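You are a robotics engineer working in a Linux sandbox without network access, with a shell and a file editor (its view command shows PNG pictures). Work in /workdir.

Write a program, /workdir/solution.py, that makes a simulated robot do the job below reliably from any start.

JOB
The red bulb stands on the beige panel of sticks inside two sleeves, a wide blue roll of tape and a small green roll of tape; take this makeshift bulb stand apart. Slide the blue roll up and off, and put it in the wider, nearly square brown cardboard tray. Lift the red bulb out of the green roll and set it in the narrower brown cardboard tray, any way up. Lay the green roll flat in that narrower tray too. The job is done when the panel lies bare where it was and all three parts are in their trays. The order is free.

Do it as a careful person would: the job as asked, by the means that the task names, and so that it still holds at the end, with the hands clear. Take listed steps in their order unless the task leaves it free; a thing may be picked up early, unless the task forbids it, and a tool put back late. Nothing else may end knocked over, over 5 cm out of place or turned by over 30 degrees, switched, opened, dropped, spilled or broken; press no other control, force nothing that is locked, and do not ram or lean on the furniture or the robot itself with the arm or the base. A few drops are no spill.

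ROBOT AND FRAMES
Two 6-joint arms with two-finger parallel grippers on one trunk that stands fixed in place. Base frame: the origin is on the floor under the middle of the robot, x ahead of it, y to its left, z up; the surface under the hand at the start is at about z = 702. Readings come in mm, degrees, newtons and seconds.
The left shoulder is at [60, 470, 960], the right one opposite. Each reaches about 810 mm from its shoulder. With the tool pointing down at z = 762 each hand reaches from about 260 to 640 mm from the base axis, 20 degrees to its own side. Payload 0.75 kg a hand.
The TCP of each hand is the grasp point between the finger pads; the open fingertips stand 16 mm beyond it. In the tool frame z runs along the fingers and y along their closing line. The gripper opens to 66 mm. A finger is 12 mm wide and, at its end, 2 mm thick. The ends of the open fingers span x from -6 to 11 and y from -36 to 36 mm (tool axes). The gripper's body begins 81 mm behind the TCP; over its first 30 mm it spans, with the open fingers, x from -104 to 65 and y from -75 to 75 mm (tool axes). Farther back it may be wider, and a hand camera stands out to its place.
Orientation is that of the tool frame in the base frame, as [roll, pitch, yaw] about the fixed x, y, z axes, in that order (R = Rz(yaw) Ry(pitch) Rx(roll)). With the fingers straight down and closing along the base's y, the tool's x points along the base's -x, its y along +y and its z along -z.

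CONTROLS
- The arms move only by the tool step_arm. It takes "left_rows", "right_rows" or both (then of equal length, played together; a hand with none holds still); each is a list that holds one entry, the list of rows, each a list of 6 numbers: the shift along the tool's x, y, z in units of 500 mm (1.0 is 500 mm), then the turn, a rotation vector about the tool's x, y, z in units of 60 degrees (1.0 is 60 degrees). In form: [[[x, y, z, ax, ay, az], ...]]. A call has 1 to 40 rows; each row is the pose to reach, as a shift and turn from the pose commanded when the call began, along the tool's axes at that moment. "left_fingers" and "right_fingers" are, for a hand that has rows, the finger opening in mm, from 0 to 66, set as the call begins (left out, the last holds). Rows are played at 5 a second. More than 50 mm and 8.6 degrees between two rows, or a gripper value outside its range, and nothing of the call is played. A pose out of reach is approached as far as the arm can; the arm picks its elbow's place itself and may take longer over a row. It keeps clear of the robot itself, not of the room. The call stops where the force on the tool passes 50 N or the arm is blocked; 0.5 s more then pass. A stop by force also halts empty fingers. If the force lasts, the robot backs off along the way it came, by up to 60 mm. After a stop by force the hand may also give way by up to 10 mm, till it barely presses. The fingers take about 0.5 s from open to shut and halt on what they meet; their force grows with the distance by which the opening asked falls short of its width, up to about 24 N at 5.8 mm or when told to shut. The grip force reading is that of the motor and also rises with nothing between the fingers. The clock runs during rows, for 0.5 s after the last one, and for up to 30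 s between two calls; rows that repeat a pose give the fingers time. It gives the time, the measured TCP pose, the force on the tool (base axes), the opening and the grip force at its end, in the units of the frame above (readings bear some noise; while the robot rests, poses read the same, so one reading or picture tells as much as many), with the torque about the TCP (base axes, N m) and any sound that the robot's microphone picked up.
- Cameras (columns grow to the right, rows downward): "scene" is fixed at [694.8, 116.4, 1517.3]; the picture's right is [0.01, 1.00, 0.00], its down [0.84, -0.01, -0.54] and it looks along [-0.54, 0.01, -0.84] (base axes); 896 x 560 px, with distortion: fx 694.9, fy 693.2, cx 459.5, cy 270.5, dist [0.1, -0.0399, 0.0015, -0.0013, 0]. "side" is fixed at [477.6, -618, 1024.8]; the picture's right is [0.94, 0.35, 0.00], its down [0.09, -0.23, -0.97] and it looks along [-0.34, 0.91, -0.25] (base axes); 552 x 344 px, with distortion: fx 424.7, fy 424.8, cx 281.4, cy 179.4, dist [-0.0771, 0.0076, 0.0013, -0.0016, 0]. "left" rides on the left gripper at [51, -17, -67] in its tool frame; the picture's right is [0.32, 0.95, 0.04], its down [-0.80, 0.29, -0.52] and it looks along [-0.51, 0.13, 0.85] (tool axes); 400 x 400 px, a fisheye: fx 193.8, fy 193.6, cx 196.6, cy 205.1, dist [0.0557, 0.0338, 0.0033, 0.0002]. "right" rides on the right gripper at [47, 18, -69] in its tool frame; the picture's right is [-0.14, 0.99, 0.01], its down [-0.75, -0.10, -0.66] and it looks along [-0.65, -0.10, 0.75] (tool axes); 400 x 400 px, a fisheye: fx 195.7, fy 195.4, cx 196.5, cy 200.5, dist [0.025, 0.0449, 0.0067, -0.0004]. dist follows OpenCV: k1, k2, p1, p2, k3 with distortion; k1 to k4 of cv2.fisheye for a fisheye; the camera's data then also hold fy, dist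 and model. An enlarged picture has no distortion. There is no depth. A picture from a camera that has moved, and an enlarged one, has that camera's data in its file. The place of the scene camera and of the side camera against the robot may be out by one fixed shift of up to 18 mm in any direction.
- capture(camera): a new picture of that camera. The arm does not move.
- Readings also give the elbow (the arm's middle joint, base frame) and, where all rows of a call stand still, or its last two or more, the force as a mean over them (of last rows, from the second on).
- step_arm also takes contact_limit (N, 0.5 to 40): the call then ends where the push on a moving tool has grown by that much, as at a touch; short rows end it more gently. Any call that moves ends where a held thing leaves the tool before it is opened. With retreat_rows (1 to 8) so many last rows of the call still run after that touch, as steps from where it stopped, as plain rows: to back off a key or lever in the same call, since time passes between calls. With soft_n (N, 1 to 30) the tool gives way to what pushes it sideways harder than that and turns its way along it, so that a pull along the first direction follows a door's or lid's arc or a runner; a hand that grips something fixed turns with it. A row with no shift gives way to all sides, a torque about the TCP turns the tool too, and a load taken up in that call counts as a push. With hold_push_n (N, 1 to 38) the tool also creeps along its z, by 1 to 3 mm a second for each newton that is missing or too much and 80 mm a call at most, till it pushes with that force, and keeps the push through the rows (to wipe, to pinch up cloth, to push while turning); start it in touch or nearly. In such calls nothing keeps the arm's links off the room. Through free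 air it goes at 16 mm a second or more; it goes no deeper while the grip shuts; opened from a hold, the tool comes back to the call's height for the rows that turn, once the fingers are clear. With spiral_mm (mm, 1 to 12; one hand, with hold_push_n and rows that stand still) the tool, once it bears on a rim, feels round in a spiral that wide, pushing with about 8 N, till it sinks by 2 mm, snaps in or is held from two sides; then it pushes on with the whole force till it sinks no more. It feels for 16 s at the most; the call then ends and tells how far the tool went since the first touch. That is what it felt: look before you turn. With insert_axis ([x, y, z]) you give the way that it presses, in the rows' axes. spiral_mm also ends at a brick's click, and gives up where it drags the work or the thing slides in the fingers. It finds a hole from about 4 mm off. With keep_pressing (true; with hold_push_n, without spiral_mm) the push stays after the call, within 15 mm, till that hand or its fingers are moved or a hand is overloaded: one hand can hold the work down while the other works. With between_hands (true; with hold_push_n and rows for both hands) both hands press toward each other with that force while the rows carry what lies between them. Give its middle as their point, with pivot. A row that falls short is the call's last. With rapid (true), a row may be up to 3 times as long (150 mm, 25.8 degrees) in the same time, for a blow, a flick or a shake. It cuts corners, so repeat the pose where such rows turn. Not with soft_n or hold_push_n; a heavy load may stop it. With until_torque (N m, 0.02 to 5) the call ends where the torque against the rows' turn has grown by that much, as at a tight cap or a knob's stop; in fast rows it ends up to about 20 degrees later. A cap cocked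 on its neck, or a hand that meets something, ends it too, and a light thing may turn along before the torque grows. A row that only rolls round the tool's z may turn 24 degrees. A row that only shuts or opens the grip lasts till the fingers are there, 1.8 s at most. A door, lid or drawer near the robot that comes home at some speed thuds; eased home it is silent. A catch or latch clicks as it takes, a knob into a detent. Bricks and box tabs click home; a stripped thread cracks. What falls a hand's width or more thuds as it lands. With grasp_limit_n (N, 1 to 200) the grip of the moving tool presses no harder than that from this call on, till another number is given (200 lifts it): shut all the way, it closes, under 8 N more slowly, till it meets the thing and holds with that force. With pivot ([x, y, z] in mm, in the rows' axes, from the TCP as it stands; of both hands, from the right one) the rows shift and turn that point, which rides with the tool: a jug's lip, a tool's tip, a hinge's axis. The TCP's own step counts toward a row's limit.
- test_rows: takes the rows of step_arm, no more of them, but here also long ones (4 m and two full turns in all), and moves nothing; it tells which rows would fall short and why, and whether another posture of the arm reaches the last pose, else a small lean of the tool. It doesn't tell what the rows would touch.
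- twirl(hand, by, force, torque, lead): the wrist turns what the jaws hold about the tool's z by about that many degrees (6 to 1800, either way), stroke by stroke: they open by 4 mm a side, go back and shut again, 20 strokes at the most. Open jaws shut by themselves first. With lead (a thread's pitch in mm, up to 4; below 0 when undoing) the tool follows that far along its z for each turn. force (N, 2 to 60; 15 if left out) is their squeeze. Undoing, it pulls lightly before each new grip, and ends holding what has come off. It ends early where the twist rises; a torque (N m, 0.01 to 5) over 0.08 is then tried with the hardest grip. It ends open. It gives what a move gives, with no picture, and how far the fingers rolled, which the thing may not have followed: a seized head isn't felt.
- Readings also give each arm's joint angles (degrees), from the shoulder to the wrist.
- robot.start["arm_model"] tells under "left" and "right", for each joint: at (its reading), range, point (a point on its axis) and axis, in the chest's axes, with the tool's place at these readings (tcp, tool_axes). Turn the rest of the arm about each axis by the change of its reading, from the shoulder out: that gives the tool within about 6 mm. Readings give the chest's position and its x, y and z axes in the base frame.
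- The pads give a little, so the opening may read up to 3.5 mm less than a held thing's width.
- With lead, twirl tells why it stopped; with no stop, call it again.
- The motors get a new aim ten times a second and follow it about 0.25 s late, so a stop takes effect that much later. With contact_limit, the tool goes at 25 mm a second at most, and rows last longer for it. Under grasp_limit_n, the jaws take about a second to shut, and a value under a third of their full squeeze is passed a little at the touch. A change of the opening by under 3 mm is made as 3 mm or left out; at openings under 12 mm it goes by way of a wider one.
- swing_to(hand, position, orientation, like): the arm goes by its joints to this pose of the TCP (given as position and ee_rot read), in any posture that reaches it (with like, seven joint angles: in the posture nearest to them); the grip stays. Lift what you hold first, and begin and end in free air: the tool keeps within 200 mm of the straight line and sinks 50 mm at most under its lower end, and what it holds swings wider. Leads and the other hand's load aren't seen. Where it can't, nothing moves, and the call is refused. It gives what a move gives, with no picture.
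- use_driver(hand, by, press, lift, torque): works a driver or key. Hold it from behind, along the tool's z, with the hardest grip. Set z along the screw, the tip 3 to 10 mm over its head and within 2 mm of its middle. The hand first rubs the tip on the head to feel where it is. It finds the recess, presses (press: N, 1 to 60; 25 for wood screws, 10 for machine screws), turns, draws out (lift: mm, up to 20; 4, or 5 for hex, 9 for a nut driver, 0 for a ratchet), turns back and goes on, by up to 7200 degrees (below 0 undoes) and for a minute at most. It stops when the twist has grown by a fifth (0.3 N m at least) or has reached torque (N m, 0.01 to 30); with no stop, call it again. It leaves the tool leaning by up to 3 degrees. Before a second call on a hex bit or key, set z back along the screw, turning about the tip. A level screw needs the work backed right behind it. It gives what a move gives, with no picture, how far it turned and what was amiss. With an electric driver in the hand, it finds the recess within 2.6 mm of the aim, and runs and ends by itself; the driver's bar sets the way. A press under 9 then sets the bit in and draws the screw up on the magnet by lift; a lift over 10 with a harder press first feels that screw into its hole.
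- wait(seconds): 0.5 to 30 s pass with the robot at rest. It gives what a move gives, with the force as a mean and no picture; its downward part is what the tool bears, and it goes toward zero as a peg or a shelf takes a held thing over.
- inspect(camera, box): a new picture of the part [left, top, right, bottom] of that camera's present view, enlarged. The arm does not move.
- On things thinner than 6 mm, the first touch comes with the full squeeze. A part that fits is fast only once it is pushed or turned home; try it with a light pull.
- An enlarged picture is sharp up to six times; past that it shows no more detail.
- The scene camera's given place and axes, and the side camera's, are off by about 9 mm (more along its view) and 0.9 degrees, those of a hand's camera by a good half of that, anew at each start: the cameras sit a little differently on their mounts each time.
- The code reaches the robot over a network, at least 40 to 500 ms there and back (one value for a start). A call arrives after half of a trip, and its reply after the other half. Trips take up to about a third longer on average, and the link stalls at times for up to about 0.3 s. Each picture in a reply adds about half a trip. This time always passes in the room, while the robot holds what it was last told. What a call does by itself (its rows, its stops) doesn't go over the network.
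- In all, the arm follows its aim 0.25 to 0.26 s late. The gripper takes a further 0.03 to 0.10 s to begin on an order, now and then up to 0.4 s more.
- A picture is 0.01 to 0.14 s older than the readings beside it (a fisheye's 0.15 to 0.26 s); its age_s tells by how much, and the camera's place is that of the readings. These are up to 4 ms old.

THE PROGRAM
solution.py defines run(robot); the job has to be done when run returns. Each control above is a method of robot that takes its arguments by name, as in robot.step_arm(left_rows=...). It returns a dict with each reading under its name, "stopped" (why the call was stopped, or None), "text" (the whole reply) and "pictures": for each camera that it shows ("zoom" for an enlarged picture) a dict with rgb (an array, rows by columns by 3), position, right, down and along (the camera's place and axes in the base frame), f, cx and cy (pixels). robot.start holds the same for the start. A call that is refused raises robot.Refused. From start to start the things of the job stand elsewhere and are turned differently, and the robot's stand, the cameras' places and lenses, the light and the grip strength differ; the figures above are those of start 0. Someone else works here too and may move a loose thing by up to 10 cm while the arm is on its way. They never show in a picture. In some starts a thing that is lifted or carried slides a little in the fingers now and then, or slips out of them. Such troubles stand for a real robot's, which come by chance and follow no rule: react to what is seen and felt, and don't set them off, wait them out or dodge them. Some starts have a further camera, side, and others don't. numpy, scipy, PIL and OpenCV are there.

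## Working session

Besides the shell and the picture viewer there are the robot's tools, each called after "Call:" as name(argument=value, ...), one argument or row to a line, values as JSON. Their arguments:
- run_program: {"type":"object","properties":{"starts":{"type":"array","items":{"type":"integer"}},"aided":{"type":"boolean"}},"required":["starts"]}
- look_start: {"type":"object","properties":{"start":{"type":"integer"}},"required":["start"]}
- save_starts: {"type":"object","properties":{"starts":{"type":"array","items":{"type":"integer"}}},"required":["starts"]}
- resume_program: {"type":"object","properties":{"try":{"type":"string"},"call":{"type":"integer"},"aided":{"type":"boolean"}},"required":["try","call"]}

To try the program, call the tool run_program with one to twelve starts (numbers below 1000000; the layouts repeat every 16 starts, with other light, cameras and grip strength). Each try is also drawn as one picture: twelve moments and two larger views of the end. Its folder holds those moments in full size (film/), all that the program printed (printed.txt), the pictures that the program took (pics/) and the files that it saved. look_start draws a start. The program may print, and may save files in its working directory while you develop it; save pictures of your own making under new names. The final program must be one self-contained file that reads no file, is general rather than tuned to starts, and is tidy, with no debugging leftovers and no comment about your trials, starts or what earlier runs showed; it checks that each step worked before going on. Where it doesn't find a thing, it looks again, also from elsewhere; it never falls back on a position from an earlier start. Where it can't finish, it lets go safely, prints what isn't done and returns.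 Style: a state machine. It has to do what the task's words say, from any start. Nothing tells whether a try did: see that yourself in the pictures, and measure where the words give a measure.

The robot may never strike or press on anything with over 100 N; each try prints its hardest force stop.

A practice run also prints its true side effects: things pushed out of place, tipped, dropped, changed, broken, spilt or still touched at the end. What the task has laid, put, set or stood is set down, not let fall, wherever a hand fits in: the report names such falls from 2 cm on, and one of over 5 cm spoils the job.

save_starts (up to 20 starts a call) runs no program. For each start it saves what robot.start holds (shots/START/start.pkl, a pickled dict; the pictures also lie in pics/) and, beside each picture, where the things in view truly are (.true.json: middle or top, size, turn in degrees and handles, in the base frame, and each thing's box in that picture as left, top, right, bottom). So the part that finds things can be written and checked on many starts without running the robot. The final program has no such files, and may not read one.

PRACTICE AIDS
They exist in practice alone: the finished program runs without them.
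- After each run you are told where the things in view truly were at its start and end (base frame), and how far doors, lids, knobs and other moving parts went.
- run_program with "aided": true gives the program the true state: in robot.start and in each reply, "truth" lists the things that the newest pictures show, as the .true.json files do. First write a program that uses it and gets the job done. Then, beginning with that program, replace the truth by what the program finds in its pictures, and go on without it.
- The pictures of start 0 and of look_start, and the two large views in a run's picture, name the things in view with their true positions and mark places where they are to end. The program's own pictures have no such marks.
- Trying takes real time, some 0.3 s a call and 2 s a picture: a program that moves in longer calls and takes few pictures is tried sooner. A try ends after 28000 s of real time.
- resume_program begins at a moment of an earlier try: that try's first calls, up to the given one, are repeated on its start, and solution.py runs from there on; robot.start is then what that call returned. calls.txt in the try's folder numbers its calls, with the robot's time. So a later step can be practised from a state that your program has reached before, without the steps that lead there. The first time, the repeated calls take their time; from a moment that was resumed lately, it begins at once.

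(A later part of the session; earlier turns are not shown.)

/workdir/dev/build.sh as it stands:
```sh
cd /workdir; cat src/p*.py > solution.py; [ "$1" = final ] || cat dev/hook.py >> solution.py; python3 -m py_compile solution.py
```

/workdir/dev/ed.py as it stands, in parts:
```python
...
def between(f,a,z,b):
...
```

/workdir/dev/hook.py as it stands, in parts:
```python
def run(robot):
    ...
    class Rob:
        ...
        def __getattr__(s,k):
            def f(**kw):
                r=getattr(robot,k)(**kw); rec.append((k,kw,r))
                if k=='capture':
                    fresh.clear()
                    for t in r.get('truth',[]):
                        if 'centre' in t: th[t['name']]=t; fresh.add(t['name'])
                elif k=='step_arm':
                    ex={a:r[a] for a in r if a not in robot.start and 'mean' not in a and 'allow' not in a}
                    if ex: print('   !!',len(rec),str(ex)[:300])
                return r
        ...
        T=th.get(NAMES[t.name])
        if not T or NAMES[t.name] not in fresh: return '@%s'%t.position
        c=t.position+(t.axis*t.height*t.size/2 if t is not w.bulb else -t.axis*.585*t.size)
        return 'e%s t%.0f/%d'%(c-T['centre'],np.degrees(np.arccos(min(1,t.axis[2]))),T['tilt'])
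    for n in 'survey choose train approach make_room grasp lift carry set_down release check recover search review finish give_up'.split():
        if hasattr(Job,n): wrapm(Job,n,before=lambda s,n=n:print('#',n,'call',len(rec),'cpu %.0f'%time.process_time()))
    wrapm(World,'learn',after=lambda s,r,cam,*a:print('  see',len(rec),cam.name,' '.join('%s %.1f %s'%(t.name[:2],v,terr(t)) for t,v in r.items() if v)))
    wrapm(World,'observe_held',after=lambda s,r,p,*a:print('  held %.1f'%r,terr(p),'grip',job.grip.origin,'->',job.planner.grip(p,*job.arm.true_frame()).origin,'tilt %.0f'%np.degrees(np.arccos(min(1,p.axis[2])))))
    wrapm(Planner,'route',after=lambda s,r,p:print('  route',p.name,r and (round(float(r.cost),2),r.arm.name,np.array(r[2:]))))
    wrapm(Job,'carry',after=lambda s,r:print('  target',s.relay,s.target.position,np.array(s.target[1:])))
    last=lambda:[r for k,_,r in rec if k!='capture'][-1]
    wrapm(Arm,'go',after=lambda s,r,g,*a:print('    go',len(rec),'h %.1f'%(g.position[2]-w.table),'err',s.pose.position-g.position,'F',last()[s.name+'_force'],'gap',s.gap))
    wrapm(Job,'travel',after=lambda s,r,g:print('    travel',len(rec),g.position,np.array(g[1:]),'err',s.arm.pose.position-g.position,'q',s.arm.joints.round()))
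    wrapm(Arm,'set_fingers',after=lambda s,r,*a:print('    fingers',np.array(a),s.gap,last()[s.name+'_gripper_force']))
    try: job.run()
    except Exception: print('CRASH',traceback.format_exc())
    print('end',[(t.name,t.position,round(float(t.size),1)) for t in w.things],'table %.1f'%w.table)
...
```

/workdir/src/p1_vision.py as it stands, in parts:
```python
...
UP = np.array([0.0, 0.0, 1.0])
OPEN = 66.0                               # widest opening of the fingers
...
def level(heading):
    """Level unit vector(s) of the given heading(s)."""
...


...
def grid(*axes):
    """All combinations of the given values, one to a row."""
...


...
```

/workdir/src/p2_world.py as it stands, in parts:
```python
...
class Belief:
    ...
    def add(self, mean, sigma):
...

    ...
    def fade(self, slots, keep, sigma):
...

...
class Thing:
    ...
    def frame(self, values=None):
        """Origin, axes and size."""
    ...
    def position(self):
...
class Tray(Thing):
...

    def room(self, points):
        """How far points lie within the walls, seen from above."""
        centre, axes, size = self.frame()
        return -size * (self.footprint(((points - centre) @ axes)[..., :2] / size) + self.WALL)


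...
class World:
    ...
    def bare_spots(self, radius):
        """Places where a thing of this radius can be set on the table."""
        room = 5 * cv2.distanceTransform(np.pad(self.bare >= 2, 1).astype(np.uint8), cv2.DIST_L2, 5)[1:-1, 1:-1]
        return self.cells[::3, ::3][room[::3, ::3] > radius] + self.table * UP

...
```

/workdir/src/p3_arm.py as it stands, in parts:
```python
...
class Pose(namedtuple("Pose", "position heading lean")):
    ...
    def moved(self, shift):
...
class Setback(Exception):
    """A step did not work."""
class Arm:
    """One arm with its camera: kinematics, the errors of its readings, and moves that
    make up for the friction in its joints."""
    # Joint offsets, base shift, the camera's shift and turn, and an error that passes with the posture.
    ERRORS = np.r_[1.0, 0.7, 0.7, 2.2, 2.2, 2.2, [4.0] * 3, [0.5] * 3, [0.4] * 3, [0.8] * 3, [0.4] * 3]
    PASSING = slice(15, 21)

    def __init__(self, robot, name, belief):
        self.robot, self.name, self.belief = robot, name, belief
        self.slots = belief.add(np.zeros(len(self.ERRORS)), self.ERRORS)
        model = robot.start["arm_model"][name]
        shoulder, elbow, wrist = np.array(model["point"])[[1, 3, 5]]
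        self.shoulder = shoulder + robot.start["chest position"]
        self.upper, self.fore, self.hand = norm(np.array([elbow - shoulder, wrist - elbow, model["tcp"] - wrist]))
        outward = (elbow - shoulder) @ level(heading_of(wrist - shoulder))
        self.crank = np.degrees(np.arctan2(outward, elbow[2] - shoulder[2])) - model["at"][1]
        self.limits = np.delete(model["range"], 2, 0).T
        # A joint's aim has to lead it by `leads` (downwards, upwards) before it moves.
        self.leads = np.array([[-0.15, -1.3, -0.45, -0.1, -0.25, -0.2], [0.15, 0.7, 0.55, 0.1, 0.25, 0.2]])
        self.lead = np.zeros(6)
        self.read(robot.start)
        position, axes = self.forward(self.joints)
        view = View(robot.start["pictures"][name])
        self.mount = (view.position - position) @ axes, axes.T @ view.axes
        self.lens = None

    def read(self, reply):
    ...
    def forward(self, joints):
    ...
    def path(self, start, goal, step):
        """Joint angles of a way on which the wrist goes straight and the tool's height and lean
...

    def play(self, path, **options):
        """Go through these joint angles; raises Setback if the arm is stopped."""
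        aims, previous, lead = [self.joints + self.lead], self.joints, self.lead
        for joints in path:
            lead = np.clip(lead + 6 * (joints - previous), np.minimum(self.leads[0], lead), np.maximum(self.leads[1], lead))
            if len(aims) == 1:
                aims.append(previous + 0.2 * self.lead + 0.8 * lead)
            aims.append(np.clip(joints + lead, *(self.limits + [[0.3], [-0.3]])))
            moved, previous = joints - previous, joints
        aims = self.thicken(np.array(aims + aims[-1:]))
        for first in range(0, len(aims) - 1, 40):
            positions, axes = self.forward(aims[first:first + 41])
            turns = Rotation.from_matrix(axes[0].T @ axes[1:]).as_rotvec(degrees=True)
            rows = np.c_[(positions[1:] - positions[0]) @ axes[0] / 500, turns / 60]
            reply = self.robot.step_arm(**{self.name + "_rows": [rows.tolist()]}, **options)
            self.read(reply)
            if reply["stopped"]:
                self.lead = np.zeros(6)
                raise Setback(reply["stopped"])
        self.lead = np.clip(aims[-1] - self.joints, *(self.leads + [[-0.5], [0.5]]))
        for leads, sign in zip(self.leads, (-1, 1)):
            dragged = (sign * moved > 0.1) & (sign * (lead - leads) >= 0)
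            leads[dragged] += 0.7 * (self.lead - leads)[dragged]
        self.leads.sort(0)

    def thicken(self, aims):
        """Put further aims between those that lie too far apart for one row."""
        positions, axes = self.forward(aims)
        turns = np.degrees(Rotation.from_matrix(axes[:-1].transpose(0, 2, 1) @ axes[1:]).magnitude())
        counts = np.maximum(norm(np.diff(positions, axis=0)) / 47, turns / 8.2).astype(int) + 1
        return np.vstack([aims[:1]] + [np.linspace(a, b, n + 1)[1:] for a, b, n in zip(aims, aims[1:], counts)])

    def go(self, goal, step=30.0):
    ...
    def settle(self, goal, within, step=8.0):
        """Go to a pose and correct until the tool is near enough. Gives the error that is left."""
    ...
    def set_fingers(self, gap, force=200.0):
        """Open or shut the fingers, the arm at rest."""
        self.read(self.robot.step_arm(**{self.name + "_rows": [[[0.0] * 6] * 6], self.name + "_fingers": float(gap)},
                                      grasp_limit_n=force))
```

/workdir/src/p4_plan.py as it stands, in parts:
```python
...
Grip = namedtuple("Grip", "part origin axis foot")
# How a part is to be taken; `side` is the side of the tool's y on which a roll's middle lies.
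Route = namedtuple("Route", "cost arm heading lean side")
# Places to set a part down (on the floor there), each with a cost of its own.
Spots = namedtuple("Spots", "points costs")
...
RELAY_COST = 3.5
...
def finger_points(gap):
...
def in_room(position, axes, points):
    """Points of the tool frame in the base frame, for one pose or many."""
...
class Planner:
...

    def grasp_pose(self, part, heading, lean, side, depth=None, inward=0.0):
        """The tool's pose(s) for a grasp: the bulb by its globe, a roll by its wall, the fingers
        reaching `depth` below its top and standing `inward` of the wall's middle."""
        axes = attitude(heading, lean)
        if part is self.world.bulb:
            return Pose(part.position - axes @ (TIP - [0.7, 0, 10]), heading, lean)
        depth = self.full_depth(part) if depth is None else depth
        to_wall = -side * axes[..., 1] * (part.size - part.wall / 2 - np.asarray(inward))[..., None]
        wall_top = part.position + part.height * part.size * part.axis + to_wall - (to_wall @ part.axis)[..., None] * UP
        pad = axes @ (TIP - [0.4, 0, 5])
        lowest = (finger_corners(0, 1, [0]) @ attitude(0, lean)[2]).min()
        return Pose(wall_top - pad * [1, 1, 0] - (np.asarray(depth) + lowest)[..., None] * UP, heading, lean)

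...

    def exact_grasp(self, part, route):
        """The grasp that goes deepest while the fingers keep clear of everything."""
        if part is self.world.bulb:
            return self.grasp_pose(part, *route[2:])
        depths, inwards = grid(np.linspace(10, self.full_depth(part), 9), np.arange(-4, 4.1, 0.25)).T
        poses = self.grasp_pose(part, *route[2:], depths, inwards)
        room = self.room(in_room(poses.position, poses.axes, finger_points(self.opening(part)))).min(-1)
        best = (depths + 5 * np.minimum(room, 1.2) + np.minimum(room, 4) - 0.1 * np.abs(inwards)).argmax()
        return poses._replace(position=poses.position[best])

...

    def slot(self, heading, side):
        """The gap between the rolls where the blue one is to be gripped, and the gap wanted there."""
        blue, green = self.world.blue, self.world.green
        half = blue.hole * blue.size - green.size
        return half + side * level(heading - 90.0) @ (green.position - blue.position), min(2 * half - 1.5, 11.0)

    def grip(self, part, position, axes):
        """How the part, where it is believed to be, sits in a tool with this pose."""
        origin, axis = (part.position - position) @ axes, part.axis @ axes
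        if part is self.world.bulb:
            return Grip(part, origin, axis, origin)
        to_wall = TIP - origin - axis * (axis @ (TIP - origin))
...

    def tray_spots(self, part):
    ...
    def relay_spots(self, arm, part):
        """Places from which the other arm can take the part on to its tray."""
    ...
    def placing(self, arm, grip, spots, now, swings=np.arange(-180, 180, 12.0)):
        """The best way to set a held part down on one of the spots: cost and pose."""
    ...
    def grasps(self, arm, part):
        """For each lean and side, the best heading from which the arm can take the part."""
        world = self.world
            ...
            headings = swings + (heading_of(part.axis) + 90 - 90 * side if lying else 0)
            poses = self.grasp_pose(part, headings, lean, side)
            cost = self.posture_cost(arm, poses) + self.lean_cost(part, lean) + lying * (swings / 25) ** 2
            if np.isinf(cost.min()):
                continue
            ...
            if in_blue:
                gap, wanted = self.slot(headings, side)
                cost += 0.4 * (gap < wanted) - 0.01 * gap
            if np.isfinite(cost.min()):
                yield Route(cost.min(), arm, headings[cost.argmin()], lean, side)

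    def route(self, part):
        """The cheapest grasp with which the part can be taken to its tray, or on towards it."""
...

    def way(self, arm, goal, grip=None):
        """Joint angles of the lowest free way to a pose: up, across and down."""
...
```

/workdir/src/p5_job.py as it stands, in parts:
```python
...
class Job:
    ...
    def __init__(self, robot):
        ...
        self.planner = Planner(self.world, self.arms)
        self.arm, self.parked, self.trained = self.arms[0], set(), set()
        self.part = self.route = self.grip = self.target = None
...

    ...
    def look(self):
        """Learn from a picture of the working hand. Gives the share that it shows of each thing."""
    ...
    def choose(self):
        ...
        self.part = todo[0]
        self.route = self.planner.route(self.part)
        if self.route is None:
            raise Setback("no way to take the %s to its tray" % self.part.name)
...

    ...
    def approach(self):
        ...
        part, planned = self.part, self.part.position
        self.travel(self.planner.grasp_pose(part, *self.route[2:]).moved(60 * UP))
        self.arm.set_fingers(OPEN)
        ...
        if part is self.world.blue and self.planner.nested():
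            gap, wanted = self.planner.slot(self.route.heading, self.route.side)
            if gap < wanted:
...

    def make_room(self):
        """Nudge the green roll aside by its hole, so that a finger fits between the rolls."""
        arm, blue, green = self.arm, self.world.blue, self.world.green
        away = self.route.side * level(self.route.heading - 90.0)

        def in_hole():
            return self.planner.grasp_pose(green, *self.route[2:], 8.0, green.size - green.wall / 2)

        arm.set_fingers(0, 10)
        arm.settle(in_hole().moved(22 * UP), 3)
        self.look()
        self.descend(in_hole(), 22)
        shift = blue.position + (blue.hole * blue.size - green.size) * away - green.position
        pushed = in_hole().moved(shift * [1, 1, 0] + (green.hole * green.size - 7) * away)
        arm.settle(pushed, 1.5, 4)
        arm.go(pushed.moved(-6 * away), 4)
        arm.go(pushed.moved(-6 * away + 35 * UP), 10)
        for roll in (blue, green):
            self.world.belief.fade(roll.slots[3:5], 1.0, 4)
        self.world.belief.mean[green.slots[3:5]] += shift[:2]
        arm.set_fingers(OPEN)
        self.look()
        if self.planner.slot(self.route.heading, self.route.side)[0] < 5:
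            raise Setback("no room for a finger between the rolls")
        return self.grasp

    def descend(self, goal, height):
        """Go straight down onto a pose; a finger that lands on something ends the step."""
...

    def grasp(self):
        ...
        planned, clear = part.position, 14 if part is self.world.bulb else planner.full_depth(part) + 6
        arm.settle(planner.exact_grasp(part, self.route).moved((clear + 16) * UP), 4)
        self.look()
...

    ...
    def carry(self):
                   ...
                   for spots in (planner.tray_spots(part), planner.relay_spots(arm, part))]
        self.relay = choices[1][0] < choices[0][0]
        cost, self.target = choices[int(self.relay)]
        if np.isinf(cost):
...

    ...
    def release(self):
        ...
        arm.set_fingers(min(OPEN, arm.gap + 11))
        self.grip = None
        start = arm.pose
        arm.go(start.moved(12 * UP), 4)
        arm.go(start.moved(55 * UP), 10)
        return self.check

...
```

```bash
cd /workdir && python3 - <<'E'
import sys,re; sys.path.insert(0,'dev'); from ed import *
# --- controller
sub(3,"    PASSING = slice(15, 21)\n","    PASSING = slice(15, 21)\n    FRICTION = np.array([0.12, 1.23, 0.35, 0.11, 0.15, 0.13])     # an aim leads a moving joint by this\n")
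between(3,"        # A joint's aim has to lead it","        position, axes = self.forward(self.joints)","""        self.read(robot.start)
        self.drift = np.zeros(6)
        self.aim = self.joints - 0.8 * self.sag(self.joints)
""")
between(3,"    def play(self","    def thicken",'''    def sag(self, joints):
        """How far the arm's weight draws the joints from their aims."""
        upper = self.upper * np.sin(np.radians(joints[1] + self.crank))
        fore = self.fore * np.sin(np.radians(joints[1] + joints[2]))
        return np.array([0, 0.0027 * (upper + fore), 0.0012 * fore, 0, 0, 0]) + self.drift

    def play(self, path):
        """Go through these joint angles; raises Setback if the arm is stopped."""
        friction, start = self.FRICTION, self.joints
        lead = np.clip(self.aim + self.sag(start) - start, -1.1 * friction, 1.1 * friction)
        aims = [self.aim]
        for previous, joints in zip([start, *path], path):
            step, before = joints - previous, lead
            lead = np.clip(lead + 8 * step, np.minimum(-friction, lead), np.maximum(friction, lead))
            if len(aims) == 1:
                aims.append(start - self.sag(start) + 0.2 * before + 0.8 * lead)
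            aims.append(joints - self.sag(joints) + lead)
        aims = self.thicken(np.vstack([self.aim, np.clip(aims[1:] + aims[-1:], *(self.limits + [[0.3], [-0.3]]))]))
        for first in range(0, len(aims) - 1, 40):
            positions, axes = self.forward(aims[first:first + 41])
            turns = Rotation.from_matrix(axes[0].T @ axes[1:]).as_rotvec(degrees=True)
            self.send(np.c_[(positions[1:] - positions[0]) @ axes[0] / 500, turns / 60])
            self.aim = aims[first:first + 41][-1]
        dragged = (np.sign(step) * (self.joints - start) > 0.3) & (np.sign(step) * lead >= friction)
        self.drift += 0.15 * dragged * np.clip(self.joints - joints, -0.6, 0.6)

    def send(self, rows, **options):
        reply = self.robot.step_arm(**{self.name + "_rows": [rows.tolist()]}, **options)
        self.read(reply)
        if reply["stopped"]:
            self.aim = self.joints
            raise Setback(reply["stopped"])

''')
between(3,"        self.read(self.robot.step_arm(**{self.name + \"_rows\": [[[0.0]",None,'''        self.send(np.zeros((6, 6)), grasp_limit_n=force, **{self.name + "_fingers": float(gap)})
''')
# --- grasp / route
between(4,"# How a part is to be taken;","# Places to set",'''# How a part is taken; `side` is the side of the tool's y on which a roll's middle lies.
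Grasp = namedtuple("Grasp", "heading lean side")
# The arm and grasp for a part; with `relay` it is only set down for the other arm.
Route = namedtuple("Route", "cost arm grasp relay")
''')
sub(4,"""    def grasp_pose(self, part, heading, lean, side, depth=None, inward=0.0):
        \"\"\"The tool's pose(s) for a grasp: the bulb by its globe, a roll by its wall, the fingers
        reaching `depth` below its top and standing `inward` of the wall's middle.\"\"\"
""","""    def grasp_pose(self, part, grasp, depth=None, inward=0.0):
        \"\"\"The tool's pose(s) for a grasp: the bulb by its globe, a roll by its wall, the fingers
        reaching `depth` below its top and standing `inward` of the wall's middle.\"\"\"
        heading, lean, side = grasp
""")
sub(4,"def exact_grasp(self, part, route)","def exact_grasp(self, part, grasp)")
sub(4,"return self.grasp_pose(part, *route[2:])","return self.grasp_pose(part, grasp)")
sub(4,"poses = self.grasp_pose(part, *route[2:], depths","poses = self.grasp_pose(part, grasp, depths")
between(4,"    def slot(self","    def grip(self",'''    def slot(self, grasp):
        """The gap between the rolls where the blue one is to be gripped, and the gap wanted there."""
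        blue, green = self.world.blue, self.world.green
        half = blue.hole * blue.size - green.size
        gap = half + grasp.side * level(grasp.heading - 90.0) @ (green.position - blue.position)
        return gap, min(2 * half - 2.0, 10.0)

    def squeeze_pose(self, grasp):
        """Pose and opening with which the fingers span both rolls' walls, across from a grasp."""
        blue, green = self.world.blue, self.world.green
        depth = blue.height * blue.size - green.height * green.size + 10
        inwards = np.arange(0, 10, 0.5)
        poses = self.grasp_pose(blue, grasp._replace(side=-grasp.side), depth, green.wall / 2 + 0.5 + inwards)
        gaps = np.arange(46, OPEN + 1, 4)
        room = np.array([self.room(in_room(poses.position, poses.axes, finger_points(gap))).min(-1) for gap in gaps])
        gap, inward = np.unravel_index((np.minimum(room, 5) + 0.1 * room - 0.4 * inwards).argmax(), room.shape)
        return poses._replace(position=poses.position[inward]), gaps[gap]

''')
sub(4,"""            poses = self.grasp_pose(part, headings, lean, side)
""","""            grasps = Grasp(headings, lean, side)
            poses = self.grasp_pose(part, grasps)
""")
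sub(4,"self.slot(headings, side)","self.slot(grasps)")
sub(4,"yield Route(cost.min(), arm, headings[cost.argmin()], lean, side)","yield cost.min(), Grasp(headings[cost.argmin()], lean, side)")
sub(4,"For each lean and side, the best heading from which the arm can take the part.","For each lean and side, the best grasp that the arm has on the part, with its cost.")
between(4,"    def route(self","    def way(self",'''    def route(self, part, relayed):
        """The cheapest way to take the part to its tray, or on towards it. A part that has been
        relayed before is relayed again only if there is no other way."""
        best, home = Route(np.inf, None, None, False), self.tray_spots(part)
        for relay in (False, True):
            if relay and best.cost < (np.inf if relayed else RELAY_COST):
                break
            for arm in self.arms:
                spots = self.relay_spots(arm, part) if relay else home
                for cost, grasp in sorted(self.grasps(arm, part)):
                    if cost + spots.costs.min(initial=np.inf) >= best.cost:
                        break
                    pose = self.grasp_pose(part, grasp)
                    cost += self.placing(arm, self.grip(part, pose.position, pose.axes), spots, grasp.heading)[0]
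                    if cost < best.cost:
                        best = Route(cost, arm, grasp, relay)
        return best

''')
sub(2,'''        room = 5 * cv2.distanceTransform(np.pad(self.bare >= 2, 1).astype(np.uint8), cv2.DIST_L2, 5)[1:-1, 1:-1]
''','''        # The floor may look like the table, so nothing counts that is nearer to the robot than the trays.
        corners = np.vstack([tray.corners() for tray in self.trays])
        beyond = self.cells[..., None, :] - corners
        on_table = (beyond[..., 0] > 0.12 * np.abs(beyond[..., 1])).any(-1)
        bare = np.pad((self.bare >= 2) & on_table, 1).astype(np.uint8)
        room = 5 * cv2.distanceTransform(bare, cv2.DIST_L2, 5)[1:-1, 1:-1]
''')
sub(2,'''    def room(self, points):
        """How far points''','''    def corners(self):
        centre, axes, size = self.frame()
        return centre + size * (grid((-1, 1), (-1, 1)) * self.half) @ axes[:, :2].T

    def room(self, points):
        """How far points''')
s=open('src/p5_job.py').read()
s=s.replace("*self.route[2:]","self.route.grasp").replace("exact_grasp(part, self.route)","exact_grasp(part, self.route.grasp)").replace("slot(self.route.heading, self.route.side)","slot(self.route.grasp)")
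open('src/p5_job.py','w').write(s)
sub(5,"""        self.route = self.planner.route(self.part)
        if self.route is None:""","""        self.route = self.planner.route(self.part, self.part in self.relayed)
        if self.route.arm is None:""")
sub(5,"self.arm, self.parked, self.trained = self.arms[0], set(), set()","self.arm, self.parked, self.trained, self.relayed = self.arms[0], set(), set(), set()")
between(5,"    def make_room(self","    def descend(self",'''    def make_room(self):
        """Pinch the rolls' walls together on the far side, so that a finger fits between them here."""
        arm, planner, grasp = self.arm, self.planner, self.route.grasp
        blue, green = self.world.blue, self.world.green
        arm.settle(planner.squeeze_pose(grasp)[0].moved(28 * UP), 3)
        self.look()
        pose, opening = planner.squeeze_pose(grasp)
        arm.set_fingers(opening)
        self.descend(pose, 28)
        arm.set_fingers(0, 6)
        arm.set_fingers(arm.gap + 12)
        arm.go(arm.pose.moved(32 * UP), 7)
        away = grasp.side * level(grasp.heading - 90.0)
        self.world.belief.mean[green.slots[3:5]] = (blue.position + (blue.hole * blue.size - green.size) * away)[:2]
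        for roll in (blue, green):
            self.world.belief.fade(roll.slots[3:5], 1.0, 4)
        arm.set_fingers(OPEN)
        arm.go(planner.grasp_pose(blue, grasp).moved(45 * UP), 15)
        self.look()
        if planner.slot(grasp)[0] < 5:
            raise Setback("no room for a finger between the rolls")
        return self.grasp

''')
sub(5,"""        self.relay = choices[1][0] < choices[0][0]
""","""        self.relay = choices[1][0] < choices[0][0] and (self.route.relay or np.isinf(choices[0][0]))
""")
sub(5,"""        self.grip = None
        start = arm.pose
""","""        self.grip = None
        if self.relay:
            self.relayed.add(self.part)
        start = arm.pose
""")
h=open('dev/hook.py').read()
h=h.replace("after=lambda s,r,p:print('  route',p.name,r and (round(float(r.cost),2),r.arm.name,np.array(r[2:])))","after=lambda s,r,p,*a:print('  route',p.name,r.arm and (round(float(r.cost),2),r.arm.name,np.array(r.grasp),r.relay))")
h=h.replace("if ex: print(","if r['stopped']: print('   STOP',len(rec),r['text'][:600])\n                    if ex: print(")
open('dev/hook.py','w').write(h)
E
sh dev/build.sh
```

```text
(no output)
```

Call:
run_program(
  starts=[4,8,9,10,11,12,13,14,15],
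  aided=true,
)

```text
start 4: the program ran to its end; ended at 25 s after 11 calls; force stops 0; side effects: none; picture: runs/010_start4/film.png
truly, at the start (base frame, mm): masking tape middle [494.0, 77.0, 827.0], turned -91.0 degrees; stick tray middle [534.0, -142.0, 817.0], turned -96.0 degrees; red night bulb middle [494.0, 77.0, 852.0], turned -76.0 degrees; bulb tray top [349.0, -146.0, 814.0], turned -111.0 degrees; insulating tape middle [494.0, 77.0, 824.0], turned -90.0 degrees; bulb tray middle [349.0, -146.0, 822.0], turned -111.0 degrees; stick panel middle [494.0, 77.0, 812.0], turned -96.0 degrees; popsicle stick middle [607.0, -359.0, 811.0], turned -4.0 degrees; popsicle stick middle [645.0, -301.0, 811.0], turned 31.0 degrees; hot glue stick middle [603.0, -455.0, 820.0], turned -97.0 degrees; popsicle stick middle [653.0, 289.0, 811.0], turned 3.0 degrees; popsicle stick middle [695.0, -184.0, 811.0], turned 173.0 degrees; popsicle stick middle [683.0, -108.0, 811.0], turned 164.0 degrees; hot glue stick middle [621.0, -459.0, 820.0], turned -95.0 degrees
truly, at the end (base frame, mm): masking tape middle [494.0, 77.0, 827.0], turned -91.0 degrees; stick tray middle [534.0, -142.0, 817.0], turned -96.0 degrees; red night bulb middle [494.0, 77.0, 852.0], turned -76.0 degrees; bulb tray top [349.0, -146.0, 814.0], turned -111.0 degrees; insulating tape middle [494.0, 77.0, 824.0], turned -90.0 degrees; hot glue stick middle [603.0, -455.0, 820.0], turned -97.0 degrees; bulb tray middle [349.0, -146.0, 822.0], turned -111.0 degrees; wooden peg middle [536.0, -628.0, 815.0], turned -84.0 degrees; popsicle stick middle [607.0, -359.0, 811.0], turned -4.0 degrees; hot glue stick middle [621.0, -459.0, 820.0], turned -95.0 degrees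; beige peg jaw middle [544.0, -624.0, 815.0], turned to -0.0 degrees (shut 0.0, open 19.0); refill tray middle [631.0, -460.0, 819.0], turned -96.0 degrees; hot glue stick middle [639.0, -463.0, 820.0], turned -97.0 degrees; hot glue stick middle [657.0, -460.0, 820.0], turned -95.0 degrees; wooden peg middle [582.0, -642.0, 815.0], turned -104.0 degrees; brown peg jaw middle [592.0, -642.0, 815.0], turned to -0.0 degrees (shut 0.0, open 19.0)
truly, parts that move: beige peg jaw turns from 0 (shut) to 19 (open) degrees: -0 at the start, -0 to -0 on the way, -0 at the end; brown peg jaw turns from 0 (shut) to 19 (open) degrees: -0 at the start, -0 to -0 on the way, -0 at the end
CRASH Traceback (most recent call last):

start 8: the program ran to its end; ended at 24 s after 11 calls; force stops 0; side effects: none; picture: runs/010_start8/film.png
truly, at the start (base frame, mm): masking tape middle [468.0, 57.0, 758.0], turned -179.0 degrees; stick tray middle [515.0, -140.0, 751.0], turned -93.0 degrees; red night bulb middle [464.0, 57.0, 780.0], turned 33.0 degrees; bulb tray top [318.0, -66.0, 746.0], turned 93.0 degrees; insulating tape middle [468.0, 57.0, 755.0], turned 127.0 degrees; stick panel middle [468.0, 57.0, 744.0], turned -93.0 degrees; bulb tray middle [318.0, -66.0, 753.0], turned 93.0 degrees; popsicle stick middle [572.0, -99.0, 744.0], turned -121.0 degrees; popsicle stick middle [606.0, -268.0, 744.0], turned 46.0 degrees; popsicle stick middle [592.0, -313.0, 744.0], turned 15.0 degrees; popsicle stick middle [667.0, -189.0, 744.0], turned 168.0 degrees; hot glue stick middle [593.0, -420.0, 752.0], turned -94.0 degrees; hot glue stick middle [609.0, -423.0, 752.0], turned -92.0 degrees; refill tray middle [618.0, -424.0, 750.0], turned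 -93.0 degrees; hot glue stick middle [625.0, -426.0, 752.0], turned -94.0 degrees
truly, at the end (base frame, mm): masking tape middle [468.0, 57.0, 758.0], turned -179.0 degrees; stick tray middle [515.0, -140.0, 751.0], turned -93.0 degrees; red night bulb middle [464.0, 57.0, 780.0], turned 33.0 degrees; bulb tray top [318.0, -66.0, 746.0], turned 93.0 degrees; insulating tape middle [468.0, 57.0, 755.0], turned 127.0 degrees; wooden peg middle [539.0, -581.0, 748.0], turned -81.0 degrees; popsicle stick middle [582.0, 403.0, 744.0], turned 12.0 degrees; hot glue stick middle [593.0, -420.0, 752.0], turned -94.0 degrees; beige peg jaw middle [547.0, -577.0, 748.0], turned to -0.0 degrees (shut 0.0, open 19.0); hot glue stick middle [609.0, -423.0, 752.0], turned -92.0 degrees; refill tray middle [618.0, -424.0, 750.0], turned -93.0 degrees; popsicle stick middle [592.0, -313.0, 744.0], turned 15.0 degrees; hot glue stick middle [625.0, -426.0, 752.0], turned -94.0 degrees; wooden peg middle [582.0, -592.0, 748.0], turned -101.0 degrees; brown peg jaw middle [591.0, -591.0, 748.0], turned to -0.0 degrees (shut 0.0, open 19.0); popsicle stick middle [634.0, 433.0, 744.0], turned 18.0 degrees
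truly, parts that move: beige peg jaw turns from 0 (shut) to 19 (open) degrees: -0 at the start, -0 to -0 on the way, -0 at the end; brown peg jaw turns from 0 (shut) to 19 (open) degrees: -0 at the start, -0 to -0 on the way, -0 at the end
CRASH Traceback (most recent call last):

start 9: the program ran to its end; ended at 23 s after 10 calls; force stops 0; side effects: none; picture: runs/010_start9/film.png
truly, at the start (base frame, mm): masking tape middle [429.0, 222.0, 798.0], turned 142.0 degrees; stick tray middle [513.0, 24.0, 790.0], turned -84.0 degrees; red night bulb middle [426.0, 225.0, 822.0], turned -8.0 degrees; bulb tray top [296.0, 135.0, 785.0], turned -83.0 degrees; insulating tape middle [429.0, 222.0, 795.0], turned -19.0 degrees; bulb tray middle [296.0, 135.0, 792.0], turned -83.0 degrees; stick panel middle [429.0, 222.0, 783.0], turned -84.0 degrees; popsicle stick middle [551.0, -124.0, 782.0], turned 11.0 degrees; popsicle stick middle [539.0, 563.0, 782.0], turned 9.0 degrees; popsicle stick middle [589.0, 470.0, 782.0], turned -55.0 degrees; popsicle stick middle [604.0, 16.0, 782.0], turned -138.0 degrees; popsicle stick middle [510.0, 620.0, 782.0], turned 14.0 degrees; stick offcut middle [632.0, 426.0, 782.0], turned -31.0 degrees; popsicle stick middle [526.0, 660.0, 782.0], turned 33.0 degrees; popsicle stick middle [499.0, 687.0, 782.0], turned 49.0 degrees; popsicle stick middle [663.0, 14.0, 782.0], turned -127.0 degrees
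truly, at the end (base frame, mm): masking tape middle [429.0, 222.0, 798.0], turned 142.0 degrees; stick tray middle [513.0, 24.0, 790.0], turned -84.0 degrees; red night bulb middle [426.0, 225.0, 822.0], turned -8.0 degrees; bulb tray top [296.0, 135.0, 785.0], turned -83.0 degrees; insulating tape middle [429.0, 222.0, 795.0], turned -19.0 degrees; bulb tray middle [296.0, 135.0, 792.0], turned -83.0 degrees; stick panel middle [429.0, 222.0, 783.0], turned -84.0 degrees; popsicle stick middle [551.0, -124.0, 782.0], turned 11.0 degrees; popsicle stick middle [604.0, 16.0, 782.0], turned -138.0 degrees; wooden peg middle [615.0, -432.0, 786.0], turned -72.0 degrees; beige peg jaw middle [622.0, -427.0, 786.0], turned to -0.0 degrees (shut 0.0, open 19.0); wooden peg middle [661.0, -435.0, 786.0], turned -92.0 degrees; brown peg jaw middle [670.0, -433.0, 786.0], turned to -0.0 degrees (shut 0.0, open 19.0); popsicle stick middle [663.0, 14.0, 782.0], turned -127.0 degrees; hot glue stick middle [642.0, -255.0, 791.0], turned -85.0 degrees; hot glue stick middle [660.0, -255.0, 791.0], turned -83.0 degrees
truly, parts that move: beige peg jaw turns from 0 (shut) to 19 (open) degrees: -0 at the start, -0 to -0 on the way, -0 at the end; brown peg jaw turns from 0 (shut) to 19 (open) degrees: -0 at the start, -0 to -0 on the way, -0 at the end
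CRASH Traceback (most recent call last):

start 10: the program ran to its end; ended at 23 s after 10 calls; force stops 0; side effects: none; picture: runs/010_start10/film.png
truly, at the start (base frame, mm): masking tape middle [437.0, 174.0, 797.0], turned 131.0 degrees; stick tray middle [506.0, -30.0, 788.0], turned -88.0 degrees; red night bulb middle [440.0, 173.0, 821.0], turned -81.0 degrees; bulb tray top [332.0, -97.0, 785.0], turned 57.0 degrees; insulating tape middle [437.0, 174.0, 794.0], turned -13.0 degrees; bulb tray middle [332.0, -97.0, 792.0], turned 57.0 degrees; stick panel middle [437.0, 174.0, 782.0], turned -88.0 degrees; popsicle stick middle [571.0, -186.0, 781.0], turned 38.0 degrees
truly, at the end (base frame, mm): masking tape middle [437.0, 174.0, 797.0], turned 131.0 degrees; stick tray middle [506.0, -30.0, 788.0], turned -88.0 degrees; red night bulb middle [440.0, 173.0, 821.0], turned -81.0 degrees; bulb tray top [332.0, -97.0, 785.0], turned 57.0 degrees; insulating tape middle [437.0, 174.0, 794.0], turned -13.0 degrees; bulb tray middle [332.0, -97.0, 792.0], turned 57.0 degrees; stick panel middle [437.0, 174.0, 782.0], turned -88.0 degrees; wooden peg middle [575.0, -494.0, 785.0], turned -76.0 degrees; beige peg jaw middle [583.0, -490.0, 785.0], turned to -0.0 degrees (shut 0.0, open 19.0); wooden peg middle [622.0, -501.0, 785.0], turned -96.0 degrees; hot glue stick middle [615.0, -319.0, 790.0], turned -89.0 degrees; brown peg jaw middle [630.0, -500.0, 785.0], turned to -0.0 degrees (shut 0.0, open 19.0); hot glue stick middle [633.0, -321.0, 790.0], turned -87.0 degrees; popsicle stick middle [571.0, -186.0, 781.0], turned 38.0 degrees; popsicle stick middle [647.0, -52.0, 781.0], turned -175.0 degrees; refill tray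 middle [642.0, -320.0, 789.0], turned -88.0 degrees
truly, parts that move: beige peg jaw turns from 0 (shut) to 19 (open) degrees: -0 at the start, -0 to -0 on the way, -0 at the end; brown peg jaw turns from 0 (shut) to 19 (open) degrees: -0 at the start, -0 to -0 on the way, -0 at the end
CRASH Traceback (most recent call last):

start 11: the program ran to its end; ended at 23 s after 11 calls; force stops 0; side effects: none; picture: runs/010_start11/film.png
truly, at the start (base frame, mm): masking tape middle [327.0, 144.0, 722.0], turned -104.0 degrees; stick tray middle [487.0, 36.0, 715.0], turned -51.0 degrees; red night bulb middle [327.0, 144.0, 743.0], turned -161.0 degrees; bulb tray top [395.0, -104.0, 711.0], turned -152.0 degrees; insulating tape middle [327.0, 144.0, 720.0], turned -115.0 degrees; bulb tray middle [395.0, -104.0, 717.0], turned -152.0 degrees; stick panel middle [327.0, 144.0, 709.0], turned -51.0 degrees; popsicle stick middle [254.0, 357.0, 708.0], turned -36.0 degrees; stick offcut middle [403.0, 405.0, 708.0], turned -17.0 degrees; popsicle stick middle [607.0, 248.0, 708.0], turned -144.0 degrees; popsicle stick middle [596.0, -61.0, 708.0], turned 73.0 degrees; popsicle stick middle [567.0, 39.0, 708.0], turned -84.0 degrees; popsicle stick middle [620.0, 124.0, 708.0], turned -141.0 degrees; lamp holder middle [639.0, 319.0, 733.0], turned 179.0 degrees; square-ended popsicle stick middle [640.0, 334.0, 733.0], turned 13.0 degrees; popsicle stick middle [294.0, 488.0, 708.0], turned 27.0 degrees
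truly, at the end (base frame, mm): masking tape middle [327.0, 144.0, 722.0], turned -104.0 degrees; stick tray middle [487.0, 36.0, 715.0], turned -51.0 degrees; red night bulb middle [327.0, 144.0, 743.0], turned -161.0 degrees; bulb tray top [395.0, -104.0, 711.0], turned -152.0 degrees; insulating tape middle [327.0, 144.0, 720.0], turned -115.0 degrees; popsicle stick middle [294.0, 488.0, 708.0], turned 27.0 degrees; stick offcut middle [403.0, 405.0, 708.0], turned -17.0 degrees; paint pot lid middle [286.0, 615.0, 755.0], turned -38.0 degrees; popsicle stick middle [254.0, 357.0, 708.0], turned -36.0 degrees; paint pot middle [286.0, 615.0, 732.0], turned -38.0 degrees; popsicle stick middle [199.0, 514.0, 708.0], turned 62.0 degrees; popsicle stick middle [170.0, 494.0, 708.0], turned 66.0 degrees; popsicle stick middle [148.0, 540.0, 708.0], turned 47.0 degrees; top right small parts cabinet drawer middle [542.0, 728.0, 856.0], slid to 0.0 (shut 0.0, open 101.0); square stick frame middle [575.0, 488.0, 709.0], turned -69.0 degrees; paint pot lid middle [208.0, 718.0, 755.0], turned -45.0 degrees
truly, parts that move: glue gun switch turns from -10 (shut) to 10 (open) degrees: 10 at the start, 10 to 10 on the way, 10 at the end; top right small parts cabinet drawer slides from 0 (shut) to 101 (open) mm: 0 at the start, 0 to 0 on the way, 0 at the end
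CRASH Traceback (most recent call last):

start 12: the program ran to its end; ended at 18 s after 10 calls; force stops 0; side effects: none; picture: runs/010_start12/film.png
truly, at the start (base frame, mm): masking tape middle [527.0, 140.0, 707.0], turned 71.0 degrees; stick tray middle [570.0, -48.0, 700.0], turned -94.0 degrees; red night bulb middle [527.0, 140.0, 728.0], turned 148.0 degrees; bulb tray top [400.0, -6.0, 696.0], turned 107.0 degrees; insulating tape middle [527.0, 140.0, 704.0], turned 117.0 degrees; bulb tray middle [400.0, -6.0, 702.0], turned 107.0 degrees; stick panel middle [527.0, 140.0, 694.0], turned -94.0 degrees; popsicle stick middle [617.0, -203.0, 693.0], turned -11.0 degrees
truly, at the end (base frame, mm): masking tape middle [527.0, 140.0, 707.0], turned 71.0 degrees; stick tray middle [570.0, -48.0, 700.0], turned -94.0 degrees; red night bulb middle [527.0, 140.0, 728.0], turned 148.0 degrees; bulb tray top [400.0, -6.0, 696.0], turned 107.0 degrees; insulating tape middle [527.0, 140.0, 704.0], turned 117.0 degrees; bulb tray middle [400.0, -6.0, 702.0], turned 107.0 degrees; stick panel middle [527.0, 140.0, 694.0], turned -94.0 degrees; wooden peg middle [590.0, -466.0, 697.0], turned -82.0 degrees; beige peg jaw middle [598.0, -463.0, 697.0], turned to -0.0 degrees (shut 0.0, open 19.0); wooden peg middle [631.0, -477.0, 697.0], turned -102.0 degrees
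truly, parts that move: beige peg jaw turns from 0 (shut) to 19 (open) degrees: -0 at the start, -0 to -0 on the way, -0 at the end
CRASH Traceback (most recent call last):

start 13: the program ran to its end; ended at 19 s after 10 calls; force stops 0; side effects: none; picture: runs/010_start13/film.png
truly, at the start (base frame, mm): masking tape middle [544.0, 88.0, 752.0], turned 19.0 degrees; stick tray middle [574.0, -110.0, 743.0], turned -97.0 degrees; red night bulb middle [539.0, 88.0, 774.0], turned 69.0 degrees; bulb tray top [395.0, -191.0, 740.0], turned 95.0 degrees; insulating tape middle [539.0, 88.0, 749.0], turned -123.0 degrees; bulb tray middle [395.0, -191.0, 747.0], turned 95.0 degrees; stick panel middle [539.0, 88.0, 738.0], turned -97.0 degrees
truly, at the end (base frame, mm): masking tape middle [544.0, 88.0, 752.0], turned 19.0 degrees; stick tray middle [574.0, -110.0, 743.0], turned -97.0 degrees; red night bulb middle [539.0, 88.0, 774.0], turned 69.0 degrees; bulb tray top [395.0, -191.0, 740.0], turned 95.0 degrees; insulating tape middle [539.0, 88.0, 749.0], turned -123.0 degrees; bulb tray middle [395.0, -191.0, 747.0], turned 95.0 degrees; stick panel middle [539.0, 88.0, 738.0], turned -97.0 degrees; wooden peg middle [572.0, -547.0, 741.0], turned -85.0 degrees; beige peg jaw middle [580.0, -544.0, 741.0], turned to -0.0 degrees (shut 0.0, open 19.0); hot glue stick middle [634.0, -392.0, 745.0], turned -98.0 degrees; wooden peg middle [614.0, -561.0, 741.0], turned -105.0 degrees; hot glue stick middle [650.0, -396.0, 745.0], turned -96.0 degrees; brown peg jaw middle [623.0, -560.0, 741.0], turned to -0.0 degrees (shut 0.0, open 19.0); refill tray middle [659.0, -397.0, 744.0], turned -97.0 degrees; hot glue stick middle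 [666.0, -399.0, 745.0], turned -98.0 degrees
truly, parts that move: beige peg jaw turns from 0 (shut) to 19 (open) degrees: -0 at the start, -0 to -0 on the way, -0 at the end; brown peg jaw turns from 0 (shut) to 19 (open) degrees: -0 at the start, -0 to -0 on the way, -0 at the end
CRASH Traceback (most recent call last):

start 14: the program ran to its end; ended at 22 s after 10 calls; force stops 0; side effects: none; picture: runs/010_start14/film.png
truly, at the start (base frame, mm): masking tape middle [383.0, 185.0, 726.0], turned 76.0 degrees; stick tray middle [443.0, -3.0, 718.0], turned -89.0 degrees; red night bulb middle [381.0, 181.0, 747.0], turned 93.0 degrees; bulb tray top [309.0, -64.0, 714.0], turned -94.0 degrees; insulating tape middle [383.0, 185.0, 723.0], turned -34.0 degrees; stick panel middle [383.0, 185.0, 712.0], turned -89.0 degrees; bulb tray middle [309.0, -64.0, 721.0], turned -94.0 degrees; popsicle stick middle [540.0, 388.0, 711.0], turned -31.0 degrees; popsicle stick middle [502.0, -57.0, 711.0], turned -92.0 degrees; popsicle stick middle [509.0, 484.0, 711.0], turned 18.0 degrees; popsicle stick middle [554.0, -98.0, 711.0], turned 65.0 degrees; hot glue stick middle [539.0, -267.0, 719.0], turned -90.0 degrees; hot glue stick middle [555.0, -269.0, 719.0], turned -88.0 degrees; popsicle stick middle [596.0, -181.0, 711.0], turned -12.0 degrees; popsicle stick middle [554.0, 527.0, 711.0], turned -10.0 degrees; popsicle stick middle [659.0, 122.0, 711.0], turned 143.0 degrees
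truly, at the end (base frame, mm): masking tape middle [383.0, 185.0, 726.0], turned 76.0 degrees; stick tray middle [443.0, -3.0, 718.0], turned -89.0 degrees; red night bulb middle [381.0, 181.0, 747.0], turned 93.0 degrees; bulb tray top [309.0, -64.0, 714.0], turned -94.0 degrees; insulating tape middle [383.0, 185.0, 723.0], turned -34.0 degrees; bulb tray middle [309.0, -64.0, 721.0], turned -94.0 degrees; wooden peg middle [500.0, -426.0, 715.0], turned -77.0 degrees; stick panel middle [383.0, 185.0, 712.0], turned -89.0 degrees; beige peg jaw middle [507.0, -423.0, 715.0], turned to -0.0 degrees (shut 0.0, open 19.0); popsicle stick middle [502.0, -57.0, 711.0], turned -92.0 degrees; wooden peg middle [543.0, -434.0, 715.0], turned -97.0 degrees; brown peg jaw middle [551.0, -432.0, 715.0], turned to -0.0 degrees (shut 0.0, open 19.0); popsicle stick middle [554.0, -98.0, 711.0], turned 65.0 degrees; hot glue stick middle [539.0, -267.0, 719.0], turned -90.0 degrees; hot glue stick middle [555.0, -269.0, 719.0], turned -88.0 degrees; refill tray middle [564.0, -269.0, 718.0], turned -89.0 degrees
truly, parts that move: beige peg jaw turns from 0 (shut) to 19 (open) degrees: -0 at the start, -0 to -0 on the way, -0 at the end; brown peg jaw turns from 0 (shut) to 19 (open) degrees: -0 at the start, -0 to -0 on the way, -0 at the end
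CRASH Traceback (most recent call last):

start 15: the program ran to its end; ended at 19 s after 10 calls; force stops 0; side effects: none; picture: runs/010_start15/film.png
truly, at the start (base frame, mm): masking tape middle [403.0, 187.0, 757.0], turned 160.0 degrees; stick tray middle [475.0, 4.0, 749.0], turned -86.0 degrees; red night bulb middle [404.0, 194.0, 779.0], turned -103.0 degrees; bulb tray top [305.0, -55.0, 745.0], turned 68.0 degrees; insulating tape middle [404.0, 194.0, 754.0], turned 65.0 degrees; popsicle stick middle [486.0, 429.0, 742.0], turned 10.0 degrees; popsicle stick middle [530.0, 468.0, 742.0], turned -29.0 degrees; stick offcut middle [606.0, 375.0, 742.0], turned 7.0 degrees; stick panel middle [404.0, 194.0, 743.0], turned -86.0 degrees; popsicle stick middle [506.0, 530.0, 742.0], turned 38.0 degrees; bulb tray middle [305.0, -55.0, 752.0], turned 68.0 degrees; popsicle stick middle [504.0, 587.0, 742.0], turned -7.0 degrees; paint pot lid middle [622.0, 653.0, 791.0], turned -52.0 degrees; popsicle stick middle [516.0, 678.0, 742.0], turned -11.0 degrees; paint pot middle [622.0, 653.0, 767.0], turned -52.0 degrees; lamp holder middle [742.0, 202.0, 768.0], turned 135.0 degrees
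truly, at the end (base frame, mm): masking tape middle [403.0, 187.0, 757.0], turned 160.0 degrees; stick tray middle [475.0, 4.0, 749.0], turned -86.0 degrees; red night bulb middle [404.0, 194.0, 779.0], turned -103.0 degrees; bulb tray top [305.0, -55.0, 745.0], turned 68.0 degrees; insulating tape middle [404.0, 194.0, 754.0], turned 65.0 degrees; bulb tray middle [305.0, -55.0, 752.0], turned 68.0 degrees; stick panel middle [404.0, 194.0, 743.0], turned -86.0 degrees; wooden peg middle [556.0, -431.0, 746.0], turned -74.0 degrees; beige peg jaw middle [563.0, -427.0, 746.0], turned to -0.0 degrees (shut 0.0, open 19.0); popsicle stick middle [576.0, -3.0, 742.0], turned 180.0 degrees; wooden peg middle [600.0, -437.0, 746.0], turned -94.0 degrees; popsicle stick middle [568.0, -121.0, 742.0], turned 67.0 degrees; brown peg jaw middle [608.0, -435.0, 746.0], turned to -0.0 degrees (shut 0.0, open 19.0); hot glue stick middle [588.0, -265.0, 750.0], turned -87.0 degrees; popsicle stick middle [637.0, -49.0, 742.0], turned -179.0 degrees; hot glue stick middle [605.0, -266.0, 750.0], turned -85.0 degrees
truly, parts that move: beige peg jaw turns from 0 (shut) to 19 (open) degrees: -0 at the start, -0 to -0 on the way, -0 at the end; brown peg jaw turns from 0 (shut) to 19 (open) degrees: -0 at the start, -0 to -0 on the way, -0 at the end
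CRASH Traceback (most recent call last):
```

```bash
cd /workdir && grep -A14 CRASH runs/010_start4/log.txt | tail -8 | cut -c1-160; grep -n "route\.\(heading\|side\|lean\)" src/*.py; sed -i 's/self.route.heading/self.route.grasp.heading/' src/p5_job.py; sh dev/build.sh; rm -rf runs/010_*/pics
```

```text
  File "solution.py", line 1442, in g
    r=f(s,*a,**k)
  File "solution.py", line 1211, in train
    last = np.sign(wrap(self.route.heading - heading_of(self.arm.shoulder - self.part.position))) or 1
                        ^^^^^^^^^^^^^^^^^^
AttributeError: 'Route' object has no attribute 'heading'

end [('blue roll', array([501.7,  99.6, 819.3]), 59.7), ('red bulb', array([499.7,  98.4, 872.3]), 23.6), ('green roll', array([499.2,  98.8, 820.3]), 33.9), ('
src/p5_job.py:131:        last = np.sign(wrap(self.route.heading - heading_of(self.arm.shoulder - self.part.position))) or 1
```

Call:
run_program(
  starts=[4],
  aided=true,
)

```text
start 4: the program ran to its end; ended at 433 s after 250 calls; force stops 0; side effects: none; picture: runs/011_start4/film.png
truly, at the start (base frame, mm): masking tape middle [494.0, 77.0, 827.0], turned -91.0 degrees; stick tray middle [534.0, -142.0, 817.0], turned -96.0 degrees; red night bulb middle [494.0, 77.0, 852.0], turned -76.0 degrees; bulb tray top [349.0, -146.0, 814.0], turned -111.0 degrees; insulating tape middle [494.0, 77.0, 824.0], turned -90.0 degrees; bulb tray middle [349.0, -146.0, 822.0], turned -111.0 degrees; stick panel middle [494.0, 77.0, 812.0], turned -96.0 degrees; popsicle stick middle [607.0, -359.0, 811.0], turned -4.0 degrees; popsicle stick middle [645.0, -301.0, 811.0], turned 31.0 degrees; hot glue stick middle [603.0, -455.0, 820.0], turned -97.0 degrees; popsicle stick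 middle [653.0, 289.0, 811.0], turned 3.0 degrees; popsicle stick middle [695.0, -184.0, 811.0], turned 173.0 degrees; popsicle stick middle [683.0, -108.0, 811.0], turned 164.0 degrees; hot glue stick middle [621.0, -459.0, 820.0], turned -95.0 degrees
truly, at the end (base frame, mm): masking tape middle [494.0, 77.0, 827.0], turned -91.0 degrees; stick tray middle [534.0, -142.0, 817.0], turned -96.0 degrees; red night bulb middle [334.0, -192.0, 834.0], turned 30.0 degrees; bulb tray top [354.0, -151.0, 814.0], turned -109.0 degrees; insulating tape middle [494.0, 77.0, 824.0], turned -90.0 degrees; stick panel middle [494.0, 77.0, 812.0], turned -96.0 degrees; popsicle stick middle [683.0, -108.0, 811.0], turned 164.0 degrees; bulb tray middle [354.0, -151.0, 822.0], turned -109.0 degrees; popsicle stick middle [695.0, -184.0, 811.0], turned 173.0 degrees; popsicle stick middle [653.0, 289.0, 811.0], turned 3.0 degrees; stick offcut middle [715.0, 268.0, 811.0], turned -7.0 degrees; popsicle stick middle [830.0, -72.0, 811.0], turned 168.0 degrees; lamp holder middle [851.0, 11.0, 839.0], turned 171.0 degrees; square-ended popsicle stick middle [855.0, 28.0, 840.0], turned 5.0 degrees; popsicle stick middle [645.0, -301.0, 811.0], turned 31.0 degrees; popsicle stick middle [704.0, 333.0, 811.0], turned -22.0 degrees
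truly, parts that move: beige peg jaw turns from 0 (shut) to 19 (open) degrees: -0 at the start, -0 to -0 on the way, -0 at the end; brown peg jaw turns from 0 (shut) to 19 (open) degrees: -0 at the start, -0 to -0 on the way, -0 at the end
Setback: the right arm finds no way | Setback: the right arm finds no way | Setback: the right arm finds no way | Setback: the right arm finds no way | Setback: the right arm finds no way | Setback: the right arm finds no way | Setback: the right arm finds no way | Setback: the right arm finds no way | Setback: the right arm finds no way | Setback: the right arm finds no way | Setback: the right a
```

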